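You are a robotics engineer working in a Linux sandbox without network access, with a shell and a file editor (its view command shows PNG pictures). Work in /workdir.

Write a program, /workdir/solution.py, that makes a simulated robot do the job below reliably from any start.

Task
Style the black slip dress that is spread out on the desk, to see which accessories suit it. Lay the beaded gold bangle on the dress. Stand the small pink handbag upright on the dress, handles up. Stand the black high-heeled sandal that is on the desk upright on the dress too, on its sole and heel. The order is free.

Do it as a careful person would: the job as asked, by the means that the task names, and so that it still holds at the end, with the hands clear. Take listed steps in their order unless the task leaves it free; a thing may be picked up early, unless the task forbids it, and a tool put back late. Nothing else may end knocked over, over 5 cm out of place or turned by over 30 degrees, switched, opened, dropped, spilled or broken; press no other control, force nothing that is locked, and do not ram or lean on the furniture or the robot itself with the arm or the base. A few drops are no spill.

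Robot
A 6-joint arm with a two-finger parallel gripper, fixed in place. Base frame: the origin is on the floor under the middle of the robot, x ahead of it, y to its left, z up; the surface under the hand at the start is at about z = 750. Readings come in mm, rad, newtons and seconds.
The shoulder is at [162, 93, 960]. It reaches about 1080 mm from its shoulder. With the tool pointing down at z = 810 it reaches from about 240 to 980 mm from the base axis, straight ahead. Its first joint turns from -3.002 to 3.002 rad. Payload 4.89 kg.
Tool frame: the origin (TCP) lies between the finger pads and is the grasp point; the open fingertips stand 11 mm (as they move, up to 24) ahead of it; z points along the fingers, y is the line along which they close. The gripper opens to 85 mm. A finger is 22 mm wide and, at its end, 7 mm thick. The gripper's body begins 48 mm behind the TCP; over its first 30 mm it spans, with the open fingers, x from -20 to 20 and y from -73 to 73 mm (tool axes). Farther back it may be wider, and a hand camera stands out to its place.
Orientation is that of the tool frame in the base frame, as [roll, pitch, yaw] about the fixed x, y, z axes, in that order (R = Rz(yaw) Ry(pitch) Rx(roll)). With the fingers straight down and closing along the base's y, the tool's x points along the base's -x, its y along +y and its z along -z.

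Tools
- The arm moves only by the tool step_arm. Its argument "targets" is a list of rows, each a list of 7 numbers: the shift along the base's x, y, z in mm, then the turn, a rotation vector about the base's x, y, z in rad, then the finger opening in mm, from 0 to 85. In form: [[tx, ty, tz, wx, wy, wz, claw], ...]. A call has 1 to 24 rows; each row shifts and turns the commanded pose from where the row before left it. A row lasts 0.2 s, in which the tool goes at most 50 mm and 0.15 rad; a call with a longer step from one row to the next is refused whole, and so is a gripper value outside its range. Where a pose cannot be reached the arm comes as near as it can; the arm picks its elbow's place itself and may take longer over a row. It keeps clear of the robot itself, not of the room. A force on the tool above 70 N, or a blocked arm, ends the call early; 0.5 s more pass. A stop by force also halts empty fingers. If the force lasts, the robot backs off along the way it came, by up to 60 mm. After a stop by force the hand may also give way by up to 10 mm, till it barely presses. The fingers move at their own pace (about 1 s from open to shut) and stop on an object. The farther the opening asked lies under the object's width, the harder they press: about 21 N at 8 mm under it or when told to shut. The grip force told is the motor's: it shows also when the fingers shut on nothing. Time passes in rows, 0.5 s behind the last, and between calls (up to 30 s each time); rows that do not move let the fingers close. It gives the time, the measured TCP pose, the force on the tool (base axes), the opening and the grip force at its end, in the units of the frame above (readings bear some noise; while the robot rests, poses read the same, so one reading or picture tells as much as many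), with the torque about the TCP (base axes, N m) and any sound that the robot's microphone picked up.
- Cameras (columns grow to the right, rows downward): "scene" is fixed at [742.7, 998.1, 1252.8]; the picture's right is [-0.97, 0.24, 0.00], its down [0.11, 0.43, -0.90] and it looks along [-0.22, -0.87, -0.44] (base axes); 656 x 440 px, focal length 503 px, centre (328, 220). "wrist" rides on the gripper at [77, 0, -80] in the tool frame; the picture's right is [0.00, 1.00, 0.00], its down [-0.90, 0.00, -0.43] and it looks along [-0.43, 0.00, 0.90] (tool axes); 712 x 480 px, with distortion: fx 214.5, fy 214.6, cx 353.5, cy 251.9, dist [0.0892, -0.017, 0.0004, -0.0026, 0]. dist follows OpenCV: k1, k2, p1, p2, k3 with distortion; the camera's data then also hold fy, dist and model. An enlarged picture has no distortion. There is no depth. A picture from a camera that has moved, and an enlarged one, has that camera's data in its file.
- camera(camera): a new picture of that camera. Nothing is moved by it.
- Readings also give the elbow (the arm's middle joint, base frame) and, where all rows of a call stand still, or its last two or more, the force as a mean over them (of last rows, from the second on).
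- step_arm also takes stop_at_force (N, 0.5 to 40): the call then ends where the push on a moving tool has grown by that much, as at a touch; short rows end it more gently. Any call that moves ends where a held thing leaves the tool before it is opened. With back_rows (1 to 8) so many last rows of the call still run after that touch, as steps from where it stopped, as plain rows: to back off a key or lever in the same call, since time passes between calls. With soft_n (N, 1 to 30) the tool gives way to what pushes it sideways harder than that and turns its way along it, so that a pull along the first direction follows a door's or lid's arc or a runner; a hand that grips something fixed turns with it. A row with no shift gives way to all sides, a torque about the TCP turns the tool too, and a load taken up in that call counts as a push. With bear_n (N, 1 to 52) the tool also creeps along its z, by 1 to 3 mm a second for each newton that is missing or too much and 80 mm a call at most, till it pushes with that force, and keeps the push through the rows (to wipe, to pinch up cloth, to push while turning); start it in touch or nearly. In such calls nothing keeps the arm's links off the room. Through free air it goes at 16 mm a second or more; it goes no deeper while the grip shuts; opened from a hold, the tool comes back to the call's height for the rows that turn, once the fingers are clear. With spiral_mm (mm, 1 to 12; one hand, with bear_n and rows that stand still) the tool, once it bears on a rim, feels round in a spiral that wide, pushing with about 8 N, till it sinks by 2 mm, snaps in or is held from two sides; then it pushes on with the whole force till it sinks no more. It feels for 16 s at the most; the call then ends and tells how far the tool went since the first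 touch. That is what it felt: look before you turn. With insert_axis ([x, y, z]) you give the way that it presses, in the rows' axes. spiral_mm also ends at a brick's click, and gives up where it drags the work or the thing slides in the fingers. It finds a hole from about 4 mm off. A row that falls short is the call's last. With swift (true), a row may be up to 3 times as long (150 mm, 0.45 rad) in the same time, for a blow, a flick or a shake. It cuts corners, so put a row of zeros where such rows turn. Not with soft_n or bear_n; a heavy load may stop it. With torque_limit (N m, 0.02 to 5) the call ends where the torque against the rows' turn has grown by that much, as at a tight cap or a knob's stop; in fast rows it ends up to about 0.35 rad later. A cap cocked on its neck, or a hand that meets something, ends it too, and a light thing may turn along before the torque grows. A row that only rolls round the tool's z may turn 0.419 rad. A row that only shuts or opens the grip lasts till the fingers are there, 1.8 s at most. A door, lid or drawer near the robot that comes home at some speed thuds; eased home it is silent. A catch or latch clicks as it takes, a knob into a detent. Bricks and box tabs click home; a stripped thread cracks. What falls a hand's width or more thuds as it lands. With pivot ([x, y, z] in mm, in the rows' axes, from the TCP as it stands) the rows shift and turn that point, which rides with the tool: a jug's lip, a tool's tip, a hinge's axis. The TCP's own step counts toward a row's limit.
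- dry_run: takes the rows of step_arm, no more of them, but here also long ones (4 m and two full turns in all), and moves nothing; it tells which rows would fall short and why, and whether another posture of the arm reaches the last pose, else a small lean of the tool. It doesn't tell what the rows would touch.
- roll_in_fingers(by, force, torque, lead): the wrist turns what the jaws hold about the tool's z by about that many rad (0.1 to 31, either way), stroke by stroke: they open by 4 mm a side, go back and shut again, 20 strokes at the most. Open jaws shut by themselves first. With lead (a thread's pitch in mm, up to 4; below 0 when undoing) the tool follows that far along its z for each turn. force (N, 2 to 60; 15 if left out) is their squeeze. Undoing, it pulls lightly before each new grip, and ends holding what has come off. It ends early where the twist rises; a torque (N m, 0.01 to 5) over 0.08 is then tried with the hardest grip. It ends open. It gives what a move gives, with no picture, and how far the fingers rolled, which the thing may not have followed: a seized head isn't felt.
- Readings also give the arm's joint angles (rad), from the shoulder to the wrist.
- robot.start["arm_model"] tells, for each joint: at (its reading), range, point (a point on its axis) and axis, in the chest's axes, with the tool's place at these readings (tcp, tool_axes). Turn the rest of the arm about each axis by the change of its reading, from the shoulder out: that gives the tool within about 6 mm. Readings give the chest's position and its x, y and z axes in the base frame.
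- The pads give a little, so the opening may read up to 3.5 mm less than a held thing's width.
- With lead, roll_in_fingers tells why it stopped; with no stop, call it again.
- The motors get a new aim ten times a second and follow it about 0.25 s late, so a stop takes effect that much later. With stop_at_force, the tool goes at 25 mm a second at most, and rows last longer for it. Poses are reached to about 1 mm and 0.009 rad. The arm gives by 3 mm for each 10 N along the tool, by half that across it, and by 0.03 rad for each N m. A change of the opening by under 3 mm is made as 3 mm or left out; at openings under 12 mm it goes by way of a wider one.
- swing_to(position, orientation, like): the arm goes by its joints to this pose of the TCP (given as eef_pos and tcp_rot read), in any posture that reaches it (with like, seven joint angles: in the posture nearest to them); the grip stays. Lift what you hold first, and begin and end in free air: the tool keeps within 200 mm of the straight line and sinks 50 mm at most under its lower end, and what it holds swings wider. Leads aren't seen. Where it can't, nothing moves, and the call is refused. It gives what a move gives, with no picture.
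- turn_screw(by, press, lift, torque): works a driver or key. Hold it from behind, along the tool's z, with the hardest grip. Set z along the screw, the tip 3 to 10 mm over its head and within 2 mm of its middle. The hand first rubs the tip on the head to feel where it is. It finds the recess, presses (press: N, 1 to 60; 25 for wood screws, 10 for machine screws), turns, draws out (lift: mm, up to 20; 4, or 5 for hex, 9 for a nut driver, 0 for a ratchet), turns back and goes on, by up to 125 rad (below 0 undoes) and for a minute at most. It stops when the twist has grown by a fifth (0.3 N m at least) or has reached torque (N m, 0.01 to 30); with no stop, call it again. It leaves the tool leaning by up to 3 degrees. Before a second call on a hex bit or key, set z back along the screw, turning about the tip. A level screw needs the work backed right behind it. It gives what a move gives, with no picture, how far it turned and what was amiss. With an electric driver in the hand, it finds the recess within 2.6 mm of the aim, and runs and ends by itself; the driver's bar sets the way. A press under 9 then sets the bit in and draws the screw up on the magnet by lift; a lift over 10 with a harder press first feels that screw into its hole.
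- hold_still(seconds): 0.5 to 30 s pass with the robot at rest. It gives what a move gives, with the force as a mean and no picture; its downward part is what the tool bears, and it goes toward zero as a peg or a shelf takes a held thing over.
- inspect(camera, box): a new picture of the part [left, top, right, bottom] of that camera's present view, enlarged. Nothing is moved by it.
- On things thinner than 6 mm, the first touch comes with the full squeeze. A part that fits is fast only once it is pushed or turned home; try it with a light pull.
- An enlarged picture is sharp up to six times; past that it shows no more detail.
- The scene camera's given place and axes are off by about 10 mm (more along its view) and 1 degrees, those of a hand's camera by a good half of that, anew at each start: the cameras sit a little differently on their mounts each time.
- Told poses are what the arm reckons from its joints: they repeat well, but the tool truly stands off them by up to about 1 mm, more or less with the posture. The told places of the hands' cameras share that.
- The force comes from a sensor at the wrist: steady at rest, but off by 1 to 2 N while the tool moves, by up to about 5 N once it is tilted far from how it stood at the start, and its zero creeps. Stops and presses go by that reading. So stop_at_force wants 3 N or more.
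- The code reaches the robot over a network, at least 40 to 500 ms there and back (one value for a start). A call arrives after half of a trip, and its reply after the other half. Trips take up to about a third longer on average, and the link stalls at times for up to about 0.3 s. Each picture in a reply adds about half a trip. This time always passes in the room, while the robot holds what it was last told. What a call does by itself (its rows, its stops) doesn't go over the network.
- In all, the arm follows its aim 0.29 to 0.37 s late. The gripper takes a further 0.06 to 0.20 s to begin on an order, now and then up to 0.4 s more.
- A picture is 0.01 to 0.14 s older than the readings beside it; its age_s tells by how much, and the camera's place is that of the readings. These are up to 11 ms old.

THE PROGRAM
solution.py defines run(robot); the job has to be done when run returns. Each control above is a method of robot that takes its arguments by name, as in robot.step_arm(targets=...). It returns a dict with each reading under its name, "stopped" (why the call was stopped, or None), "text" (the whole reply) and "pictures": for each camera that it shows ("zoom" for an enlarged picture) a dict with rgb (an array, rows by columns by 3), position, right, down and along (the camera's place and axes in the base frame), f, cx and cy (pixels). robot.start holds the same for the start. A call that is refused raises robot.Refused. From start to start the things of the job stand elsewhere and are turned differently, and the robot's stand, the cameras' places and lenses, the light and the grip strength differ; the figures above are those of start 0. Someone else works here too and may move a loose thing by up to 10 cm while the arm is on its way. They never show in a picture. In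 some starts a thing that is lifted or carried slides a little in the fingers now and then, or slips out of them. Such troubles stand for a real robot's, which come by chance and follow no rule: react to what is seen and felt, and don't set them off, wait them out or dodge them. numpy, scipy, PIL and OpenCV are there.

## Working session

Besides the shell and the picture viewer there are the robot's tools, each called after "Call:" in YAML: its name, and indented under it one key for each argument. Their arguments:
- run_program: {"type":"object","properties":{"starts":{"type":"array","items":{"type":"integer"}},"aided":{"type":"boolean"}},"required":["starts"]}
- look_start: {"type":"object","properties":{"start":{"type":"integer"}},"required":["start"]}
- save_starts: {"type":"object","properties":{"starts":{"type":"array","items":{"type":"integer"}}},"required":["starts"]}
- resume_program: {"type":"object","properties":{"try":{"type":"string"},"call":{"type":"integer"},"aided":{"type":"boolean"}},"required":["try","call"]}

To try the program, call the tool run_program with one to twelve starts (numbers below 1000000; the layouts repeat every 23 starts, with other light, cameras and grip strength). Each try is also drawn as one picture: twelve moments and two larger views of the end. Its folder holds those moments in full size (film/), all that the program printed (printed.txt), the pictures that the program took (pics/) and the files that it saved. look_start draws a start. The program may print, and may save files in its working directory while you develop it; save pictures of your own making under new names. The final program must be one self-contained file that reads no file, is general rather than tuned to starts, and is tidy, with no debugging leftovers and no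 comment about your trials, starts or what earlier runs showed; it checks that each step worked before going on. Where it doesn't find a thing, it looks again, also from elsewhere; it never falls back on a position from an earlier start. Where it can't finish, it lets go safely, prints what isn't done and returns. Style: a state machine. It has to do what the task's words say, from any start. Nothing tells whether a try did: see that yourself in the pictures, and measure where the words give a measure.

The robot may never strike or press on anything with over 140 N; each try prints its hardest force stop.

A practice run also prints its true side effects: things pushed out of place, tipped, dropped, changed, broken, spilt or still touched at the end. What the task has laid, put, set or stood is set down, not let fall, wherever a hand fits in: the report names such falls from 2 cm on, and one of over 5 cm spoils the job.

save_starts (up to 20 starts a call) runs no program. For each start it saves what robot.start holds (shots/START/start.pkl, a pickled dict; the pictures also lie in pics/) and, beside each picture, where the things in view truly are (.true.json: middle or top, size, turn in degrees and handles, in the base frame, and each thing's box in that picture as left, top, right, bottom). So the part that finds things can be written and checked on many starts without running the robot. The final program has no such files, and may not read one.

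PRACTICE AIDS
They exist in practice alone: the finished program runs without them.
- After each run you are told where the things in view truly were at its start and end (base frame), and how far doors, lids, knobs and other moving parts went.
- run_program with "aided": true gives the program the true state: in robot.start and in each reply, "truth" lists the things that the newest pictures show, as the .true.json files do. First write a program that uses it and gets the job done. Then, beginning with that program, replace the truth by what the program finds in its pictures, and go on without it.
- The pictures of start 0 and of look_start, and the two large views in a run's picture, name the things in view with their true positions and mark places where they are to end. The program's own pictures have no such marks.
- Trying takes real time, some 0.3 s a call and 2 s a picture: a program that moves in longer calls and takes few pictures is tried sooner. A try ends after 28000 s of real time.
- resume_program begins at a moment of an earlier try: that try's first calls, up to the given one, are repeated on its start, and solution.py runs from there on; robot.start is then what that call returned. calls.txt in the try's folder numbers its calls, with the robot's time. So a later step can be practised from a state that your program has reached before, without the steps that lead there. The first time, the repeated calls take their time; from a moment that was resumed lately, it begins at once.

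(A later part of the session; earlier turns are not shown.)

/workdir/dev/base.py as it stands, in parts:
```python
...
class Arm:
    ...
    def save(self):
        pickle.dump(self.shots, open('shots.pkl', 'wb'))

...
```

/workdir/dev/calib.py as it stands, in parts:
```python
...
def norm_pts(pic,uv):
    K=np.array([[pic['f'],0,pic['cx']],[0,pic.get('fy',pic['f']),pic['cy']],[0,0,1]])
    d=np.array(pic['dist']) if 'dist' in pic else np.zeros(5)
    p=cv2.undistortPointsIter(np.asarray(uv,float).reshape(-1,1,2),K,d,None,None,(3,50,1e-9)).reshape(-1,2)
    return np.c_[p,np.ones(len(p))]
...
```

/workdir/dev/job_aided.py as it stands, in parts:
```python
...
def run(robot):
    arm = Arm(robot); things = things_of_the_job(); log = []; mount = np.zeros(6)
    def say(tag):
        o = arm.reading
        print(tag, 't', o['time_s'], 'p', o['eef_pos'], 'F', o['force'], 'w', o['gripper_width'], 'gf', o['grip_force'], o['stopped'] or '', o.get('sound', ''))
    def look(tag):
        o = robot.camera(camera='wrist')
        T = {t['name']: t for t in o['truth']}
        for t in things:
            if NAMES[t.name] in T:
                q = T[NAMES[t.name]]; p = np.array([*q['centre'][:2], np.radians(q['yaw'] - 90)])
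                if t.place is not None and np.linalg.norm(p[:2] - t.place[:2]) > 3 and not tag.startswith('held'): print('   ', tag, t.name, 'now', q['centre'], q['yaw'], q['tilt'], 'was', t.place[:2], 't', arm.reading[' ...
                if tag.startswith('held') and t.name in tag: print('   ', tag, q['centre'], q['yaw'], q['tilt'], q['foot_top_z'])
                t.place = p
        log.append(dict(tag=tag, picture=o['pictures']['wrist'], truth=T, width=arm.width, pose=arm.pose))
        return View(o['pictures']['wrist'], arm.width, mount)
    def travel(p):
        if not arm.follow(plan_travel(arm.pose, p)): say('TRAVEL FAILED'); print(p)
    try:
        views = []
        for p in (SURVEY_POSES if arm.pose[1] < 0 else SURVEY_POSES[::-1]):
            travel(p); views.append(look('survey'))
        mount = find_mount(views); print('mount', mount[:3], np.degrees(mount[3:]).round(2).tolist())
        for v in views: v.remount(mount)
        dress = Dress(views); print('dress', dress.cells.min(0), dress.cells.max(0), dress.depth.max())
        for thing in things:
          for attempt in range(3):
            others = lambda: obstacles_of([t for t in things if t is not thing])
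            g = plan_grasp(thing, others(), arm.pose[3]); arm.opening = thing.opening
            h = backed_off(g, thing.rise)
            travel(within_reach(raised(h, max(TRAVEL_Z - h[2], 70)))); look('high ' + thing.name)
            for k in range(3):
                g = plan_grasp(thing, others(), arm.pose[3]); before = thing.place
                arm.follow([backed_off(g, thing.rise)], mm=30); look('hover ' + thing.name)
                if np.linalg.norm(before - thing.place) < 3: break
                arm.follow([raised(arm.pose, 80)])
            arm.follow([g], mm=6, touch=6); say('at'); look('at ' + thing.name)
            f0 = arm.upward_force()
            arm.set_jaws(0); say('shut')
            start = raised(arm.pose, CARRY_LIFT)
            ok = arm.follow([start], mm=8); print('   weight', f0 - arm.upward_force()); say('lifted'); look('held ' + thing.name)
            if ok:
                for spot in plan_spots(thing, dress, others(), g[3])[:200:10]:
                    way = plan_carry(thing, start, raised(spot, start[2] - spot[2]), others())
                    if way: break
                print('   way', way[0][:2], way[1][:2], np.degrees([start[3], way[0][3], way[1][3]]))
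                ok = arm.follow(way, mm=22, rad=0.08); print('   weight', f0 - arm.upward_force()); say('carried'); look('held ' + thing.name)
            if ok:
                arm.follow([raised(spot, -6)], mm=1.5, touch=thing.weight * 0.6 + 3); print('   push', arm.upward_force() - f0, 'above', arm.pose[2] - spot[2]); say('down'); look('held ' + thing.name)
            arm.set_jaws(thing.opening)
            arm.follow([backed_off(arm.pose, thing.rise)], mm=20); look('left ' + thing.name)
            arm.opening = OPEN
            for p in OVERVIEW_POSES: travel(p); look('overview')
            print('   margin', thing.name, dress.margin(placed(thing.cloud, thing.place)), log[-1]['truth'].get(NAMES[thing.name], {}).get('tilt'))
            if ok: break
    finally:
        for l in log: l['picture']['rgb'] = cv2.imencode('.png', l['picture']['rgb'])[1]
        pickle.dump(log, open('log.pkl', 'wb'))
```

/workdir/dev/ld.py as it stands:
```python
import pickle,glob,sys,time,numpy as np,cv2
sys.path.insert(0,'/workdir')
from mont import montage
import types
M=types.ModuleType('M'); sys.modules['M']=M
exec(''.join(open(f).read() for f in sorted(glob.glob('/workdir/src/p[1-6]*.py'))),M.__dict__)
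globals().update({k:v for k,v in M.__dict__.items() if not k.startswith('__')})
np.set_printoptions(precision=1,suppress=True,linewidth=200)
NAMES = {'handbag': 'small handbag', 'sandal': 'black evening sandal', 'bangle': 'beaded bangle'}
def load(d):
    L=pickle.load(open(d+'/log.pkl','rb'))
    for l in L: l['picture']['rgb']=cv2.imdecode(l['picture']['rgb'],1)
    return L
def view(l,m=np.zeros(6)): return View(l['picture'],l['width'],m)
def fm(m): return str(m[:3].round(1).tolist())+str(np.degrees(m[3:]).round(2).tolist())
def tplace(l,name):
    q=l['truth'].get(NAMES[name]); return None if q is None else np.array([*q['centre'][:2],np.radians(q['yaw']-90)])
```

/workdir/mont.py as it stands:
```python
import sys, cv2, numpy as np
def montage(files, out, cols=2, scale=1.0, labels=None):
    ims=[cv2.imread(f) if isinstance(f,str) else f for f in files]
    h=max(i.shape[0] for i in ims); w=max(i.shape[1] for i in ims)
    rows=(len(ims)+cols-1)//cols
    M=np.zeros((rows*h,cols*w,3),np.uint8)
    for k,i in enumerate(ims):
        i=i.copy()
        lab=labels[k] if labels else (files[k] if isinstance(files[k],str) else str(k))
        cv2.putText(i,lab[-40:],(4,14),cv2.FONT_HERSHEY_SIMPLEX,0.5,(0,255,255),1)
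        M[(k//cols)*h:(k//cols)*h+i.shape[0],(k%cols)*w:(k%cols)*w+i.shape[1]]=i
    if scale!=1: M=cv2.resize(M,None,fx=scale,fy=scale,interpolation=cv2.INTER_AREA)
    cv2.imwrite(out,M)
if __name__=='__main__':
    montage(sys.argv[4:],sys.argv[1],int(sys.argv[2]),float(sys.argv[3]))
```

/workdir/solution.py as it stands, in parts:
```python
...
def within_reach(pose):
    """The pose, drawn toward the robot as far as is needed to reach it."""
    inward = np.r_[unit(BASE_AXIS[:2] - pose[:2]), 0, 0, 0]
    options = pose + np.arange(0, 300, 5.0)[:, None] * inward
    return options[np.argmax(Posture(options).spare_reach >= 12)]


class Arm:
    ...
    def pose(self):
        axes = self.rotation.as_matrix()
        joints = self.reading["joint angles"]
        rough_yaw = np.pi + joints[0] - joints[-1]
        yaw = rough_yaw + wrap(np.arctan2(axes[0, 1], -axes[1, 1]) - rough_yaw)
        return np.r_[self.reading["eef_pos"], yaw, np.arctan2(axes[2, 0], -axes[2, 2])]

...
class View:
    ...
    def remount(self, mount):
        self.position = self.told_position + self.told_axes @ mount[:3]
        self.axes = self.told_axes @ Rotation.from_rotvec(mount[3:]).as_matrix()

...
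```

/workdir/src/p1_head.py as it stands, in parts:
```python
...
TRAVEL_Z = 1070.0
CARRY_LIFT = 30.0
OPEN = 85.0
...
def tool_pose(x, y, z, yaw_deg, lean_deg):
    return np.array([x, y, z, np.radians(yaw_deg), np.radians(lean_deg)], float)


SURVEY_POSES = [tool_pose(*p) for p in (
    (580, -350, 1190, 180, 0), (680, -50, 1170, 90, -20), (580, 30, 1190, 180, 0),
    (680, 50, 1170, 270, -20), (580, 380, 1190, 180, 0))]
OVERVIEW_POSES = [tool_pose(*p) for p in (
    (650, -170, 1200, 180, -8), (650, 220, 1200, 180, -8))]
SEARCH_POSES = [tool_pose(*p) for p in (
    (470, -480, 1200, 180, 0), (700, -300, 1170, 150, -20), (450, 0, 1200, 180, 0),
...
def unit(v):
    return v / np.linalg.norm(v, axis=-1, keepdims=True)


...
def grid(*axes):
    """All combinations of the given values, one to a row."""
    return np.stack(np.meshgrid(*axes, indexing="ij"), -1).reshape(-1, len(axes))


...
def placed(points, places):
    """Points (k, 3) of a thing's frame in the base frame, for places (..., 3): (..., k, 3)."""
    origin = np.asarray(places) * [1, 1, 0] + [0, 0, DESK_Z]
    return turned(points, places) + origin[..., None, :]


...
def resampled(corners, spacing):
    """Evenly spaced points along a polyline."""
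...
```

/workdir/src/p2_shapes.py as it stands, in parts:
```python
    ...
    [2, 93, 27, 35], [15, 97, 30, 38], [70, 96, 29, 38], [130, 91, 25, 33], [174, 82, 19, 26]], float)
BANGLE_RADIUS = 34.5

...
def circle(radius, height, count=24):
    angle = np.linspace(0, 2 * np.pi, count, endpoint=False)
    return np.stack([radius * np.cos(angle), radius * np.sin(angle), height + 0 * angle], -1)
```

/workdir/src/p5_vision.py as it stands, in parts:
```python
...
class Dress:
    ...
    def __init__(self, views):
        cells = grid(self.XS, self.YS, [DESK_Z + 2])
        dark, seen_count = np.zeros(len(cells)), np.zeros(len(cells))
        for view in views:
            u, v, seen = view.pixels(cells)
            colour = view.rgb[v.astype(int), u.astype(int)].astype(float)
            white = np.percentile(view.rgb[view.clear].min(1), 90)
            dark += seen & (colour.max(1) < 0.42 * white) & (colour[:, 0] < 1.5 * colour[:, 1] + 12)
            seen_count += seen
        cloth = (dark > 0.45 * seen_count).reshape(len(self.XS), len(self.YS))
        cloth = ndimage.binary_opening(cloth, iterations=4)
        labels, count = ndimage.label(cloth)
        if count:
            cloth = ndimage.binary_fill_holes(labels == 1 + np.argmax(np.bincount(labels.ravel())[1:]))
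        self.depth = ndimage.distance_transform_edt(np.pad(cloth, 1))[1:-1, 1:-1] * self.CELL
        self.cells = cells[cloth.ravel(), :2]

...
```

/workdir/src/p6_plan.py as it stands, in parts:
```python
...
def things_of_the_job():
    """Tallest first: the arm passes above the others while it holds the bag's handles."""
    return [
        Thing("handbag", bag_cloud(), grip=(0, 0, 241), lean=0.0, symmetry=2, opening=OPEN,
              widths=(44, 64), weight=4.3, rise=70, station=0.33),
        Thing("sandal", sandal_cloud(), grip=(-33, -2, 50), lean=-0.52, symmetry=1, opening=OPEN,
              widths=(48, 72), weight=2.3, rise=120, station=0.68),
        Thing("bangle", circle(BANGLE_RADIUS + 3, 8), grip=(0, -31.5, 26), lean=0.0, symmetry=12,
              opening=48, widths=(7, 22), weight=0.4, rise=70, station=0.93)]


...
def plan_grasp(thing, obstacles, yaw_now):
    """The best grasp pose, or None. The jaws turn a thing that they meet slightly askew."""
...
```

View /workdir/v/a.png

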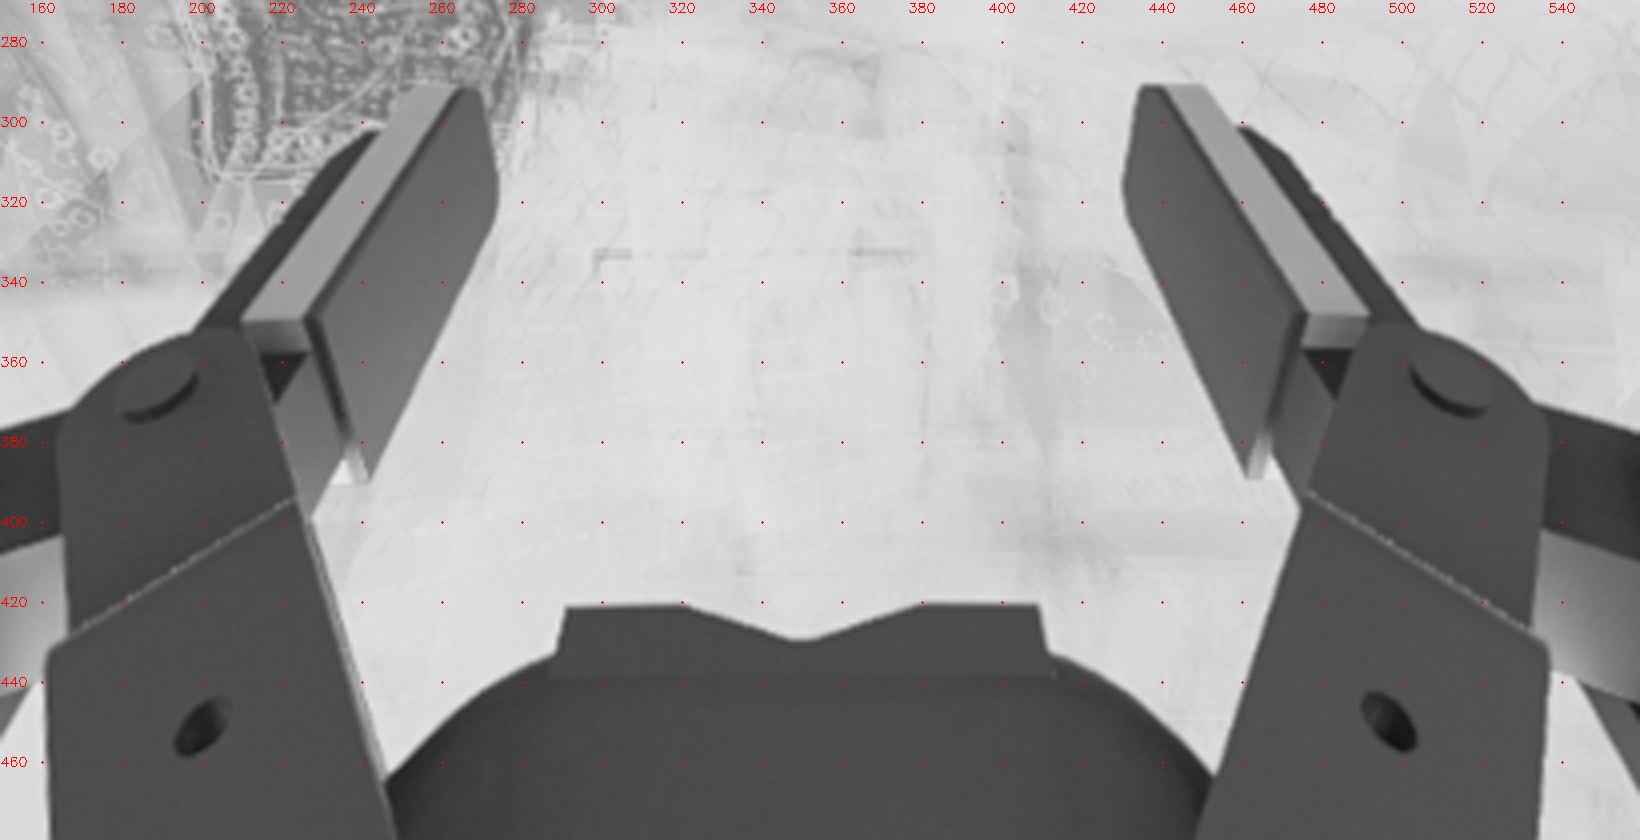

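```bash
cd /workdir; cat > dev/t2.py <<'E'
from ld import *
import calib
S=pickle.load(open('/workdir/runs/003_start2/shots.pkl','rb'));x=np.load('/workdir/runs/003_start2/mount.npy')
W=[s for s in S if 'wrist' in s['pictures']]
print('told cam in tool',np.mean([s['R'].T@(s['pictures']['wrist']['position']-s['p']) for s in W],0).round(2).tolist(), np.mean([s['R'].T@s['pictures']['wrist']['along'] for s in W],0).round(4).tolist())
pic=W[0]['pictures']['wrist']
A0=np.array([[0,1,0],[-0.9028,0,-0.43],[-0.43,0,0.9028]]).T
c=np.array([76.6,0,-80.6])+A0@x[:3];A=A0@Rotation.from_rotvec(x[3:]).as_matrix()
def bp(uv,ax,val):
    r=A@calib.norm_pts(pic,[uv])[0]
    if ax==1: val=val*np.sign(r[1])
    return c+r*(val-c[ax])/r[ax]
for name,ax,val,R,Lf in [('padin',1,42.5,[(434.5,291),(430,317),(461,388)],[(269.5,292),(274,320),(242.5,388)]),
  ('padtop',0,11,[(440,290.5),(450,290.5),(491,347.5),(475,347.5)],[(264,291),(252,291),(210,349),(226,349)]),
  ('finger',0,7,[(461,301),(471,307.5),(504,351)],[(241,302),(232,310),(198,352)]),
  ('knuckle',0,19.5,[(504,351),(520,357),(533,369.5),(474.5,398),(449,477)],[(198,352),(182,358),(168,371),(226.5,399),(248,477)]),
  ('link',0,13.5,[(533,369.5),(559,377)],[(168,371),(150,377)]),
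  ('palm',2,-48,[(350,429.5),(380,420.5),(409,420.5),(411.5,432.5),(430,441),(452,463)],[(350,429.5),(321,421),(291,421),(288.5,433),(270,441),(246.5,464)]),
  ('palmx',0,37.5,[(350,429.5),(380,420.5),(409,420.5),(411.5,432.5),(430,441),(452,463)],[])]:
    print(name,[bp(p,ax,val).round(1).tolist() for p in R],'\n     ',[bp(p,ax,val).round(1).tolist() for p in Lf])
# palm corners in the second calibrated run
x3=np.load('/workdir/runs/003_start3/mount.npy');c3=np.array([76.6,0,-80.6])+A0@x3[:3];A3=A0@Rotation.from_rotvec(x3[3:]).as_matrix()
for a,b in [((409,420.5),(150+567/2-.25,260+(815-440)/2-.25)),((291,421),(150+310/2-.25,260+(809-440)/2-.25)),((350,429.5),(150+440/2-.25,260+(832-440)/2-.25))]:
    r=A@calib.norm_pts(pic,[a])[0];r3=A3@calib.norm_pts(pic,[b])[0]
    t=np.linalg.lstsq(np.c_[r,-r3],c3-c,rcond=None)[0];print(c+t[0]*r,c3+t[1]*r3)
E
python3 dev/t2.py
```

```text
told cam in tool [76.38, -0.08, -80.62] [-0.4305, -0.0001, 0.9026]
padin [[9.0, 42.5, 8.3], [-7.9, 42.5, 8.3], [-9.8, 42.5, -28.0]] 
      [[8.2, -42.5, 9.2], [-9.5, -42.5, 8.3], [-11.0, -42.5, -26.9]]
padtop [[11.0, 44.1, 5.9], [11.0, 49.0, 6.0], [11.0, 49.2, -27.6], [11.0, 43.7, -27.8]] 
      [[11.0, -43.6, 6.1], [11.0, -49.5, 6.2], [11.0, -48.8, -27.7], [11.0, -43.4, -27.9]]
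finger [[7.0, 53.7, 3.0], [7.0, 56.1, -1.7], [7.0, 55.9, -25.3]] 
      [[7.0, -54.0, 2.9], [7.0, -55.2, -2.8], [7.0, -55.4, -25.2]]
knuckle [[19.5, 45.8, -36.3], [19.5, 49.0, -38.1], [19.5, 49.7, -41.9], [19.5, 30.3, -49.9], [19.5, 18.6, -63.5]] 
      [[19.5, -44.9, -36.2], [19.5, -48.0, -38.0], [19.5, -48.8, -41.9], [19.5, -29.4, -49.8], [19.5, -18.0, -63.3]]
link [[13.5, 54.9, -37.3], [13.5, 60.5, -39.3]] 
      [[13.5, -54.2, -37.2], [13.5, -57.8, -38.9]]
palm [[2.4, 0.1, -48.0], [6.4, 8.4, -48.0], [6.6, 16.3, -48.0], [1.2, 17.5, -48.0], [-2.5, 23.1, -48.0], [-13.4, 31.1, -48.0]] 
      [[2.4, 0.1, -48.0], [6.3, -7.8, -48.0], [6.6, -16.0, -48.0], [1.3, -17.2, -48.0], [-2.1, -22.8, -48.0], [-13.3, -31.4, -48.0]]
palmx [[37.5, 0.7, -65.7], [37.5, 5.2, -64.6], [37.5, 9.5, -64.5], [37.5, 9.5, -66.0], [37.5, 11.8, -66.9], [37.5, 13.9, -69.0]] 
      []
[ 11.8  15.2 -50.8] [ 12.2  15.7 -50.4]
[ 11.5 -14.7 -50.6] [ 11.7 -14.  -50. ]
[ 12.1   0.3 -52.9] [ 12.4   1.  -52.3]
```

```bash
cd /workdir; cat > src/p4_camera.py <<'E'
# ---------------------------------------------------------------- the hand camera

CAMERA_PLACE = np.array([76.4, 0.0, -80.6])
CAMERA_AXES = np.array([[0, 1, 0], [-0.9026, 0, -0.4305], [-0.4305, 0, 0.9026]]).T
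# One half of the open gripper's outline as the hand camera sees it, in the tool frame.
HAND_OUTLINE = (
    [(-10.4, 42.5, -27.5), (-8.7, 42.5, 8.3), (8.6, 42.5, 8.6)],
    [(7, 53.8, 3), (7, 55.7, -2.2), (7, 55.7, -25.2)],
    [(19.5, 45.3, -36.2), (19.5, 48.5, -38), (19.5, 49.2, -41.9)],
    [(19.5, 18.3, -63.4), (19.5, 29.9, -49.9)],
    [(12, 0, -52.7), (12, 7.5, -50.6), (12, 14.9, -50.6)])


def sampled(image, pixels):
    """The image's values at pixels (..., 2), interpolated."""
    count = pixels.size // 2
    flat = np.resize(pixels.astype(np.float32), (count // 1024 + 1, 1024, 2))
    values = cv2.remap(image, flat, None, cv2.INTER_LINEAR, borderMode=cv2.BORDER_REPLICATE)
    return values.reshape(-1, *image.shape[2:])[:count].reshape(pixels.shape[:-1] + image.shape[2:])


def blurred(image, sigma):
    return cv2.GaussianBlur(image.astype(np.float32), (0, 0), sigma)


def across(pixels, pixels_ahead):
    """Unit normals, in the picture, of lines that run from pixels toward pixels_ahead."""
    return unit((pixels_ahead - pixels)[..., ::-1] * [1, -1] + 1e-6)


def climb(score, start, step, rounds):
    """Pattern search for the best score: halves its step whenever no neighbour is better."""
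    best = np.array(start, float)
    offsets = grid(*[[0, -1, 1] if size else [0] for size in step]) * step
    for _ in range(10 * rounds):
        scores = score(best + offsets)
        best = best + offsets[np.argmax(scores)]
        if np.argmax(scores) == 0:
            offsets, rounds = offsets / 2, rounds - 1
        if rounds == 0:
            break
    return best, scores.max()


class Lens:
    def __init__(self, picture):
        self.focal = np.array([picture["f"], picture.get("fy", picture["f"])], np.float32)
        self.centre = np.array([picture["cx"], picture["cy"]], np.float32)
        self.dist = [float(k) for k in picture.get("dist", np.zeros(5))]

    def pixels(self, local):
        """Columns and rows of points in the camera's frame; far outside for those beside or behind it."""
        local = local.astype(np.float32)
        depth = np.maximum(local[..., 2], 1e-3)
        x, y = local[..., 0] / depth, local[..., 1] / depth
        r2 = np.minimum(x * x + y * y, 4)
        k1, k2, p1, p2, k3 = self.dist
        gain = 1 + r2 * (k1 + r2 * (k2 + r2 * k3))
        x, y = np.clip(x, -3, 3), np.clip(y, -3, 3)
        bent = np.stack([x * gain + 2 * p1 * x * y + p2 * (r2 + 2 * x * x),
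                         y * gain + 2 * p2 * x * y + p1 * (r2 + 2 * y * y)], -1)
        return bent * self.focal + self.centre


def find_mount(pictures):
    """How far the camera sits from its told place (camera axes), from the open gripper's outline."""
    lens = Lens(pictures[0])
    image = blurred(np.log(np.mean([picture["rgb"] for picture in pictures], (0, 3)) + 20), 1.0)
    lines = [resampled(line, 1.5) for line in HAND_OUTLINE]
    lines += [line[::-1] * [1, -1, 1] for line in lines]
    starts, ends = ((np.vstack([line[part] for line in lines]) - CAMERA_PLACE) @ CAMERA_AXES
                    for part in (np.s_[:-1], np.s_[1:]))

    def contrast(mounts):
        a, b = lens.pixels(starts - mounts[:, None]), lens.pixels(ends - mounts[:, None])
        middle, outward = (a + b) / 2, 2.0 * across(a, b)
        return np.tanh((sampled(image, middle + outward) - sampled(image, middle - outward)) / 0.5).mean(1)

    mounts = grid(*[np.arange(-13, 13.1, 1.0)] * 3)
    mount, fit = climb(contrast, mounts[np.argmax(contrast(mounts))], [0.5] * 3, 3)
    return (mount if fit > 0.35 else np.zeros(3)), fit


E
cat > dev/t3.py <<'E'
from ld import *
for d in ['003_start2','003_start3']:
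    S=pickle.load(open(f'/workdir/runs/{d}/shots.pkl','rb'));x=np.load(f'/workdir/runs/{d}/mount.npy')
    print(d,find_mount([s['pictures']['wrist'] for s in S[:3]]),fm(x))
for d in sorted(glob.glob('/workdir/runs/005*')):
    L=load(d);t=time.time(); print(d[-8:],find_mount([l['picture'] for l in L[:5]]),[find_mount([l['picture']])[0] for l in L[:3]],time.time()-t)
E
python3 dev/t3.py
```

```text
003_start2 (array([ 0.9,  2.8, -2.1]), np.float32(0.5808869)) [1.4, 3.5, -2.5][0.46, -0.22, 0.2]
003_start3 (array([-3.6,  0.8,  2.1]), np.float32(0.6305847)) [-2.6, 0.3, 2.7][-0.23, -0.42, -0.37]
5_start0 (array([-6.5, -4.9, -2.8]), np.float32(0.7283474)) [array([-6.5, -4.6, -2.5]), array([-6.5, -4.8, -2.8]), array([-4.8, -2.6, -3.8])] 1.7109043598175049
5_start1 (array([  1.6,  -2.9, -13.9]), np.float32(0.6693549)) [array([  3.1,  -0.9, -10.9]), array([  1.6,  -2.6, -13.8]), array([0., 0., 0.])] 1.7945339679718018
5_start4 (array([ 1.8, -2.4, -4.5]), np.float32(0.8485974)) [array([ 1.9, -2.4, -4.4]), array([ 1.5, -2.8, -5. ]), array([ 1.8, -2.1, -4.1])] 1.745976209640503
5_start5 (array([9.2, 4.1, 2.8]), np.float32(0.67779285)) [array([8.6, 4.8, 3.4]), array([9.2, 4.1, 2.8]), array([0., 0., 0.])] 1.8471190929412842
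5_start7 (array([ 6.8, -4.5, -1.5]), np.float32(0.74992824)) [array([ 5.5, -3.4,  0. ]), array([ 6.6, -4.4, -1.4]), array([0., 0., 0.])] 1.8764560222625732
5_start9 (array([-1.9,  3.8,  2.1]), np.float32(0.76024497)) [array([-3.1,  5. ,  4. ]), array([-2. ,  3.6,  2. ]), array([-6.5,  1. , -4.6])] 1.8472709655761719
```

```bash
cd /workdir; python3 - <<'E'
s=open('/workdir/src/p4_camera.py').read()
s=s.replace("""    mounts = grid(*[np.arange(-13, 13.1, 1.0)] * 3)
    mount, fit = climb(contrast, mounts[np.argmax(contrast(mounts))], [0.5] * 3, 3)
    return (mount if fit > 0.35 else np.zeros(3)), fit
""","""    mounts = grid(np.arange(-18, 18.1), np.arange(-18, 18.1), np.arange(-26, 26.1, 2))
    fits = np.concatenate([contrast(part) for part in np.array_split(mounts, 20)])
    mount, fit = climb(contrast, mounts[np.argmax(fits)], [0.5, 0.5, 1], 3)
    return mount if fit > 0.35 else np.zeros(3)


class View:
    \"\"\"One picture of the hand camera.\"\"\"

    def __init__(self, picture, opening, mount):
        self.rgb = picture["rgb"]
        self.lens = Lens(picture)
        told_axes = np.array([picture["right"], picture["down"], picture["along"]], float).T
        self.axes = Rotation.from_matrix(told_axes).as_matrix()
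        self.position = np.array(picture["position"], float) + self.axes @ mount
        self.clear = self.beside_the_hand(opening, mount)

    def beside_the_hand(self, opening, mount):
        \"\"\"A mask of the pixels that the gripper does not cover.\"\"\"
        half, ahead = opening / 2, (OPEN - opening) * 0.22
        boxes = [((-14, 14), (half - 3, half + 16), (-32, min(13 + ahead, 26))),
                 ((-21, 22), (half * 0.5 - 8, half + 16), (-66, min(-30 + ahead, -18))),
                 ((-15, 16), (half, 80), (-80, -32)), ((-38, 38), (-30, 30), (-76, -60)),
                 ((-15, 15), (-20, 20), (-60, -48))]
        mask = np.ones(self.rgb.shape[:2], np.uint8)
        for box in boxes:
            for side in (-1, 1):
                corners = (grid(*box) * [1, side, 1] - CAMERA_PLACE) @ CAMERA_AXES - mount
                cv2.fillConvexPoly(mask, cv2.convexHull(self.lens.pixels(corners).astype(np.int32)), 0)
        return mask.astype(bool)

    def pixels(self, points):
        \"\"\"Where base frame points show in the picture, and whether each lies in the clear view.\"\"\"
        pixels = self.lens.pixels((points - self.position) @ self.axes)
        height, width = self.clear.shape
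        inside = np.clip(pixels, 1, [width - 2, height - 2])
        index = (inside + 0.5).astype(np.int32)
        return pixels, (inside == pixels).all(-1) & self.clear[index[..., 1], index[..., 0]]
""")
open('/workdir/src/p4_camera.py','w').write(s)
s=open('/workdir/dev/ld.py').read()
s=s.replace("m=np.zeros(6)","m=np.zeros(3)")
s+='''
def mount_of(d,L):
    import os
    if not os.path.exists(d+'/m3.npy'): np.save(d+'/m3.npy',find_mount([l['picture'] for l in L[:5]]))
    return np.load(d+'/m3.npy')
def draw(v,clouds,k=1,crop=None,size=None):
    im=cv2.resize(v.rgb[...,::-1],None,fx=k,fy=k,interpolation=cv2.INTER_CUBIC)
    e=cv2.resize(v.clear.astype(np.uint8),None,fx=k,fy=k,interpolation=cv2.INTER_NEAREST)>0
    im[e^ndimage.binary_erosion(e)]=(0,255,0)
    allp=[]
    for P,col in clouds:
        uv,ok=v.pixels(P)
        for p in uv[ok]: cv2.circle(im,tuple(np.round(((p+0.5)*k-0.5)*16).astype(int)),16,col,-1,cv2.LINE_AA,4)
        allp.append(uv[ok])
    if crop:
        a=np.vstack(allp)*k
        if len(a):
            c=(a.min(0)+a.max(0))/2;s=int((a.max(0)-a.min(0)).max()+30*k)
            im=cv2.getRectSubPix(im,(s,s),tuple(map(float,c)))
        im=cv2.resize(im,(crop,crop),interpolation=cv2.INTER_AREA)
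    return im
'''
open('/workdir/dev/ld.py','w').write(s)
E
cat > dev/t4.py <<'E'
from ld import *
ims=[];lab=[]
T={t.name:t for t in things_of_the_job()}
for d in ['005_start1','005_start0','005_start7']:
    d='/workdir/runs/'+d;L=load(d);m=mount_of(d,L)
    for tag,name in [('survey','handbag'),('hover handbag','handbag'),('survey','sandal'),('hover sandal','sandal'),('hover bangle','bangle')]:
        l=[l for l in L if l['tag']==tag][2 if tag=='survey' else 0];v=view(l,m)
        ims.append(draw(v,[(placed(T[name].cloud,tplace(l,name)),(255,0,0))],3,380));lab.append(d[-6:]+tag)
montage(ims,'/workdir/v/a.png',5,1,lab)
E
python3 dev/t4.py
```

```text
(no output)
```

View /workdir/v/a.png

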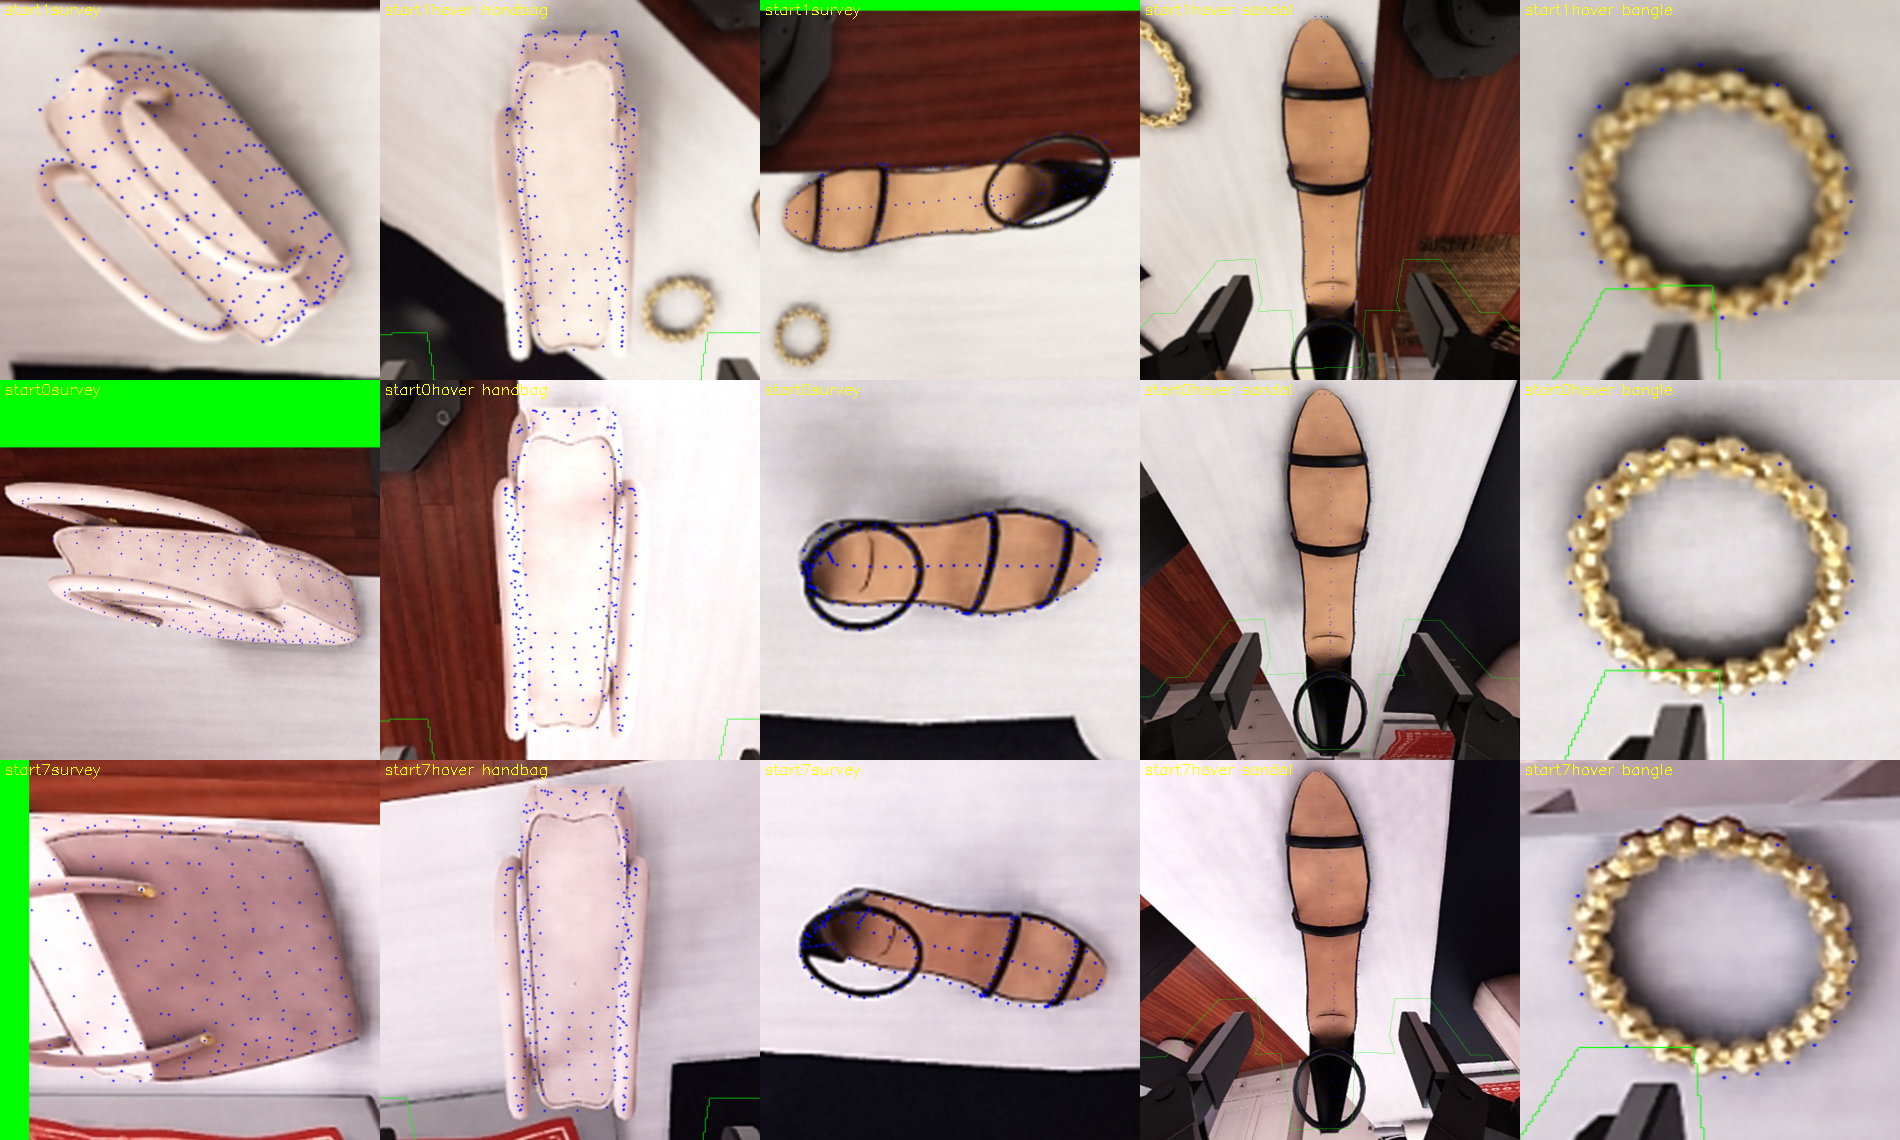

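```bash
cd /workdir; python3 - <<'E'
s=open('/workdir/src/p1_head.py').read()
a=s.index('SURVEY_POSES');b=s.index('SEARCH_POSES')
s=s[:a]+'''SURVEY_POSES = [tool_pose(*p) for p in (
    (570, -400, 1190, 180, 0), (670, -190, 1200, 180, -12), (590, 20, 1200, 180, 10),
    (670, 230, 1200, 180, -12), (570, 430, 1190, 180, 0))]
'''+s[b:]
s=s.replace("CARRY_LIFT = 30.0","CARRY_LIFT = 32.0")
open('/workdir/src/p1_head.py','w').write(s)
s=open('/workdir/src/p2_shapes.py').read().replace("BANGLE_RADIUS = 34.5","BANGLE_RADIUS = 32.5")
open('/workdir/src/p2_shapes.py','w').write(s)
s=open('/workdir/src/p5_vision.py').read()
s=s.replace("""            u, v, seen = view.pixels(cells)
            colour = view.rgb[v.astype(int), u.astype(int)].astype(float)
""","""            pixels, seen = view.pixels(cells)
            colour = sampled(view.rgb, pixels).astype(float)
""")
open('/workdir/src/p5_vision.py','w').write(s)
s=open('/workdir/src/p6_plan.py').read()
s=s.replace("circle(BANGLE_RADIUS + 3, 8)","circle(BANGLE_RADIUS + 5, 8)").replace("station=0.93","station=0.9")
s+='''def viewpoint(place, aside):
    """A pose that looks down at a place from the robot's side, and from so far to its left."""
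    x = max(place[0] - 110, 480.0)
    lean = -np.arctan2(place[0] - x + 77, 450) + 0.1
    return within_reach(np.array([x, place[1] + aside, 1150, np.pi, lean]))


'''
open('/workdir/src/p6_plan.py','w').write(s)
s=open('/workdir/dev/job_aided.py').read()
s=s.replace("mount = np.zeros(6)","mount = np.zeros(3); out = open('out.txt', 'w')\n    def note(*a): print(*a, file=out)")
s=s.replace("        print(tag, 't'","        (print if o['stopped'] and tag != 'down' else note)(tag, 't'")
s=s.replace("and not tag.startswith('held'): print","and not tag.startswith(('held', 'left')): print")
s=s.replace("t.name in tag: print(","t.name in tag: (print if q['tilt'] > 7 else note)(")
s=s.replace("print('   weight'","note('   weight'").replace("print('   way'","note('   way'").replace("print('   push'","note('   push'").replace("print('   margin'","note('   margin'").replace("print('dress'","note('dress'")
s=s.replace("""mount = find_mount(views); print('mount', mount[:3], np.degrees(mount[3:]).round(2).tolist())
        for v in views: v.remount(mount)""","""mount = find_mount([l['picture'] for l in log]); note('mount', mount)
        views = [View(l['picture'], 85, mount) for l in log]""")
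s=s.replace("            g = plan_grasp(thing, others(), arm.pose[3]); arm.opening","            travel(viewpoint(thing.place, 0)); look('before ' + thing.name)\n            g = plan_grasp(thing, others(), arm.pose[3]); arm.opening")
s=s.replace("for p in OVERVIEW_POSES: travel(p); look('overview')","for a in (-130, 130): travel(viewpoint(thing.place, a)); look('after ' + thing.name)")
open('/workdir/dev/job_aided.py','w').write(s)
E
cat src/p[1-6]*.py dev/job_aided.py > solution.py
```

```text
(no output)
```

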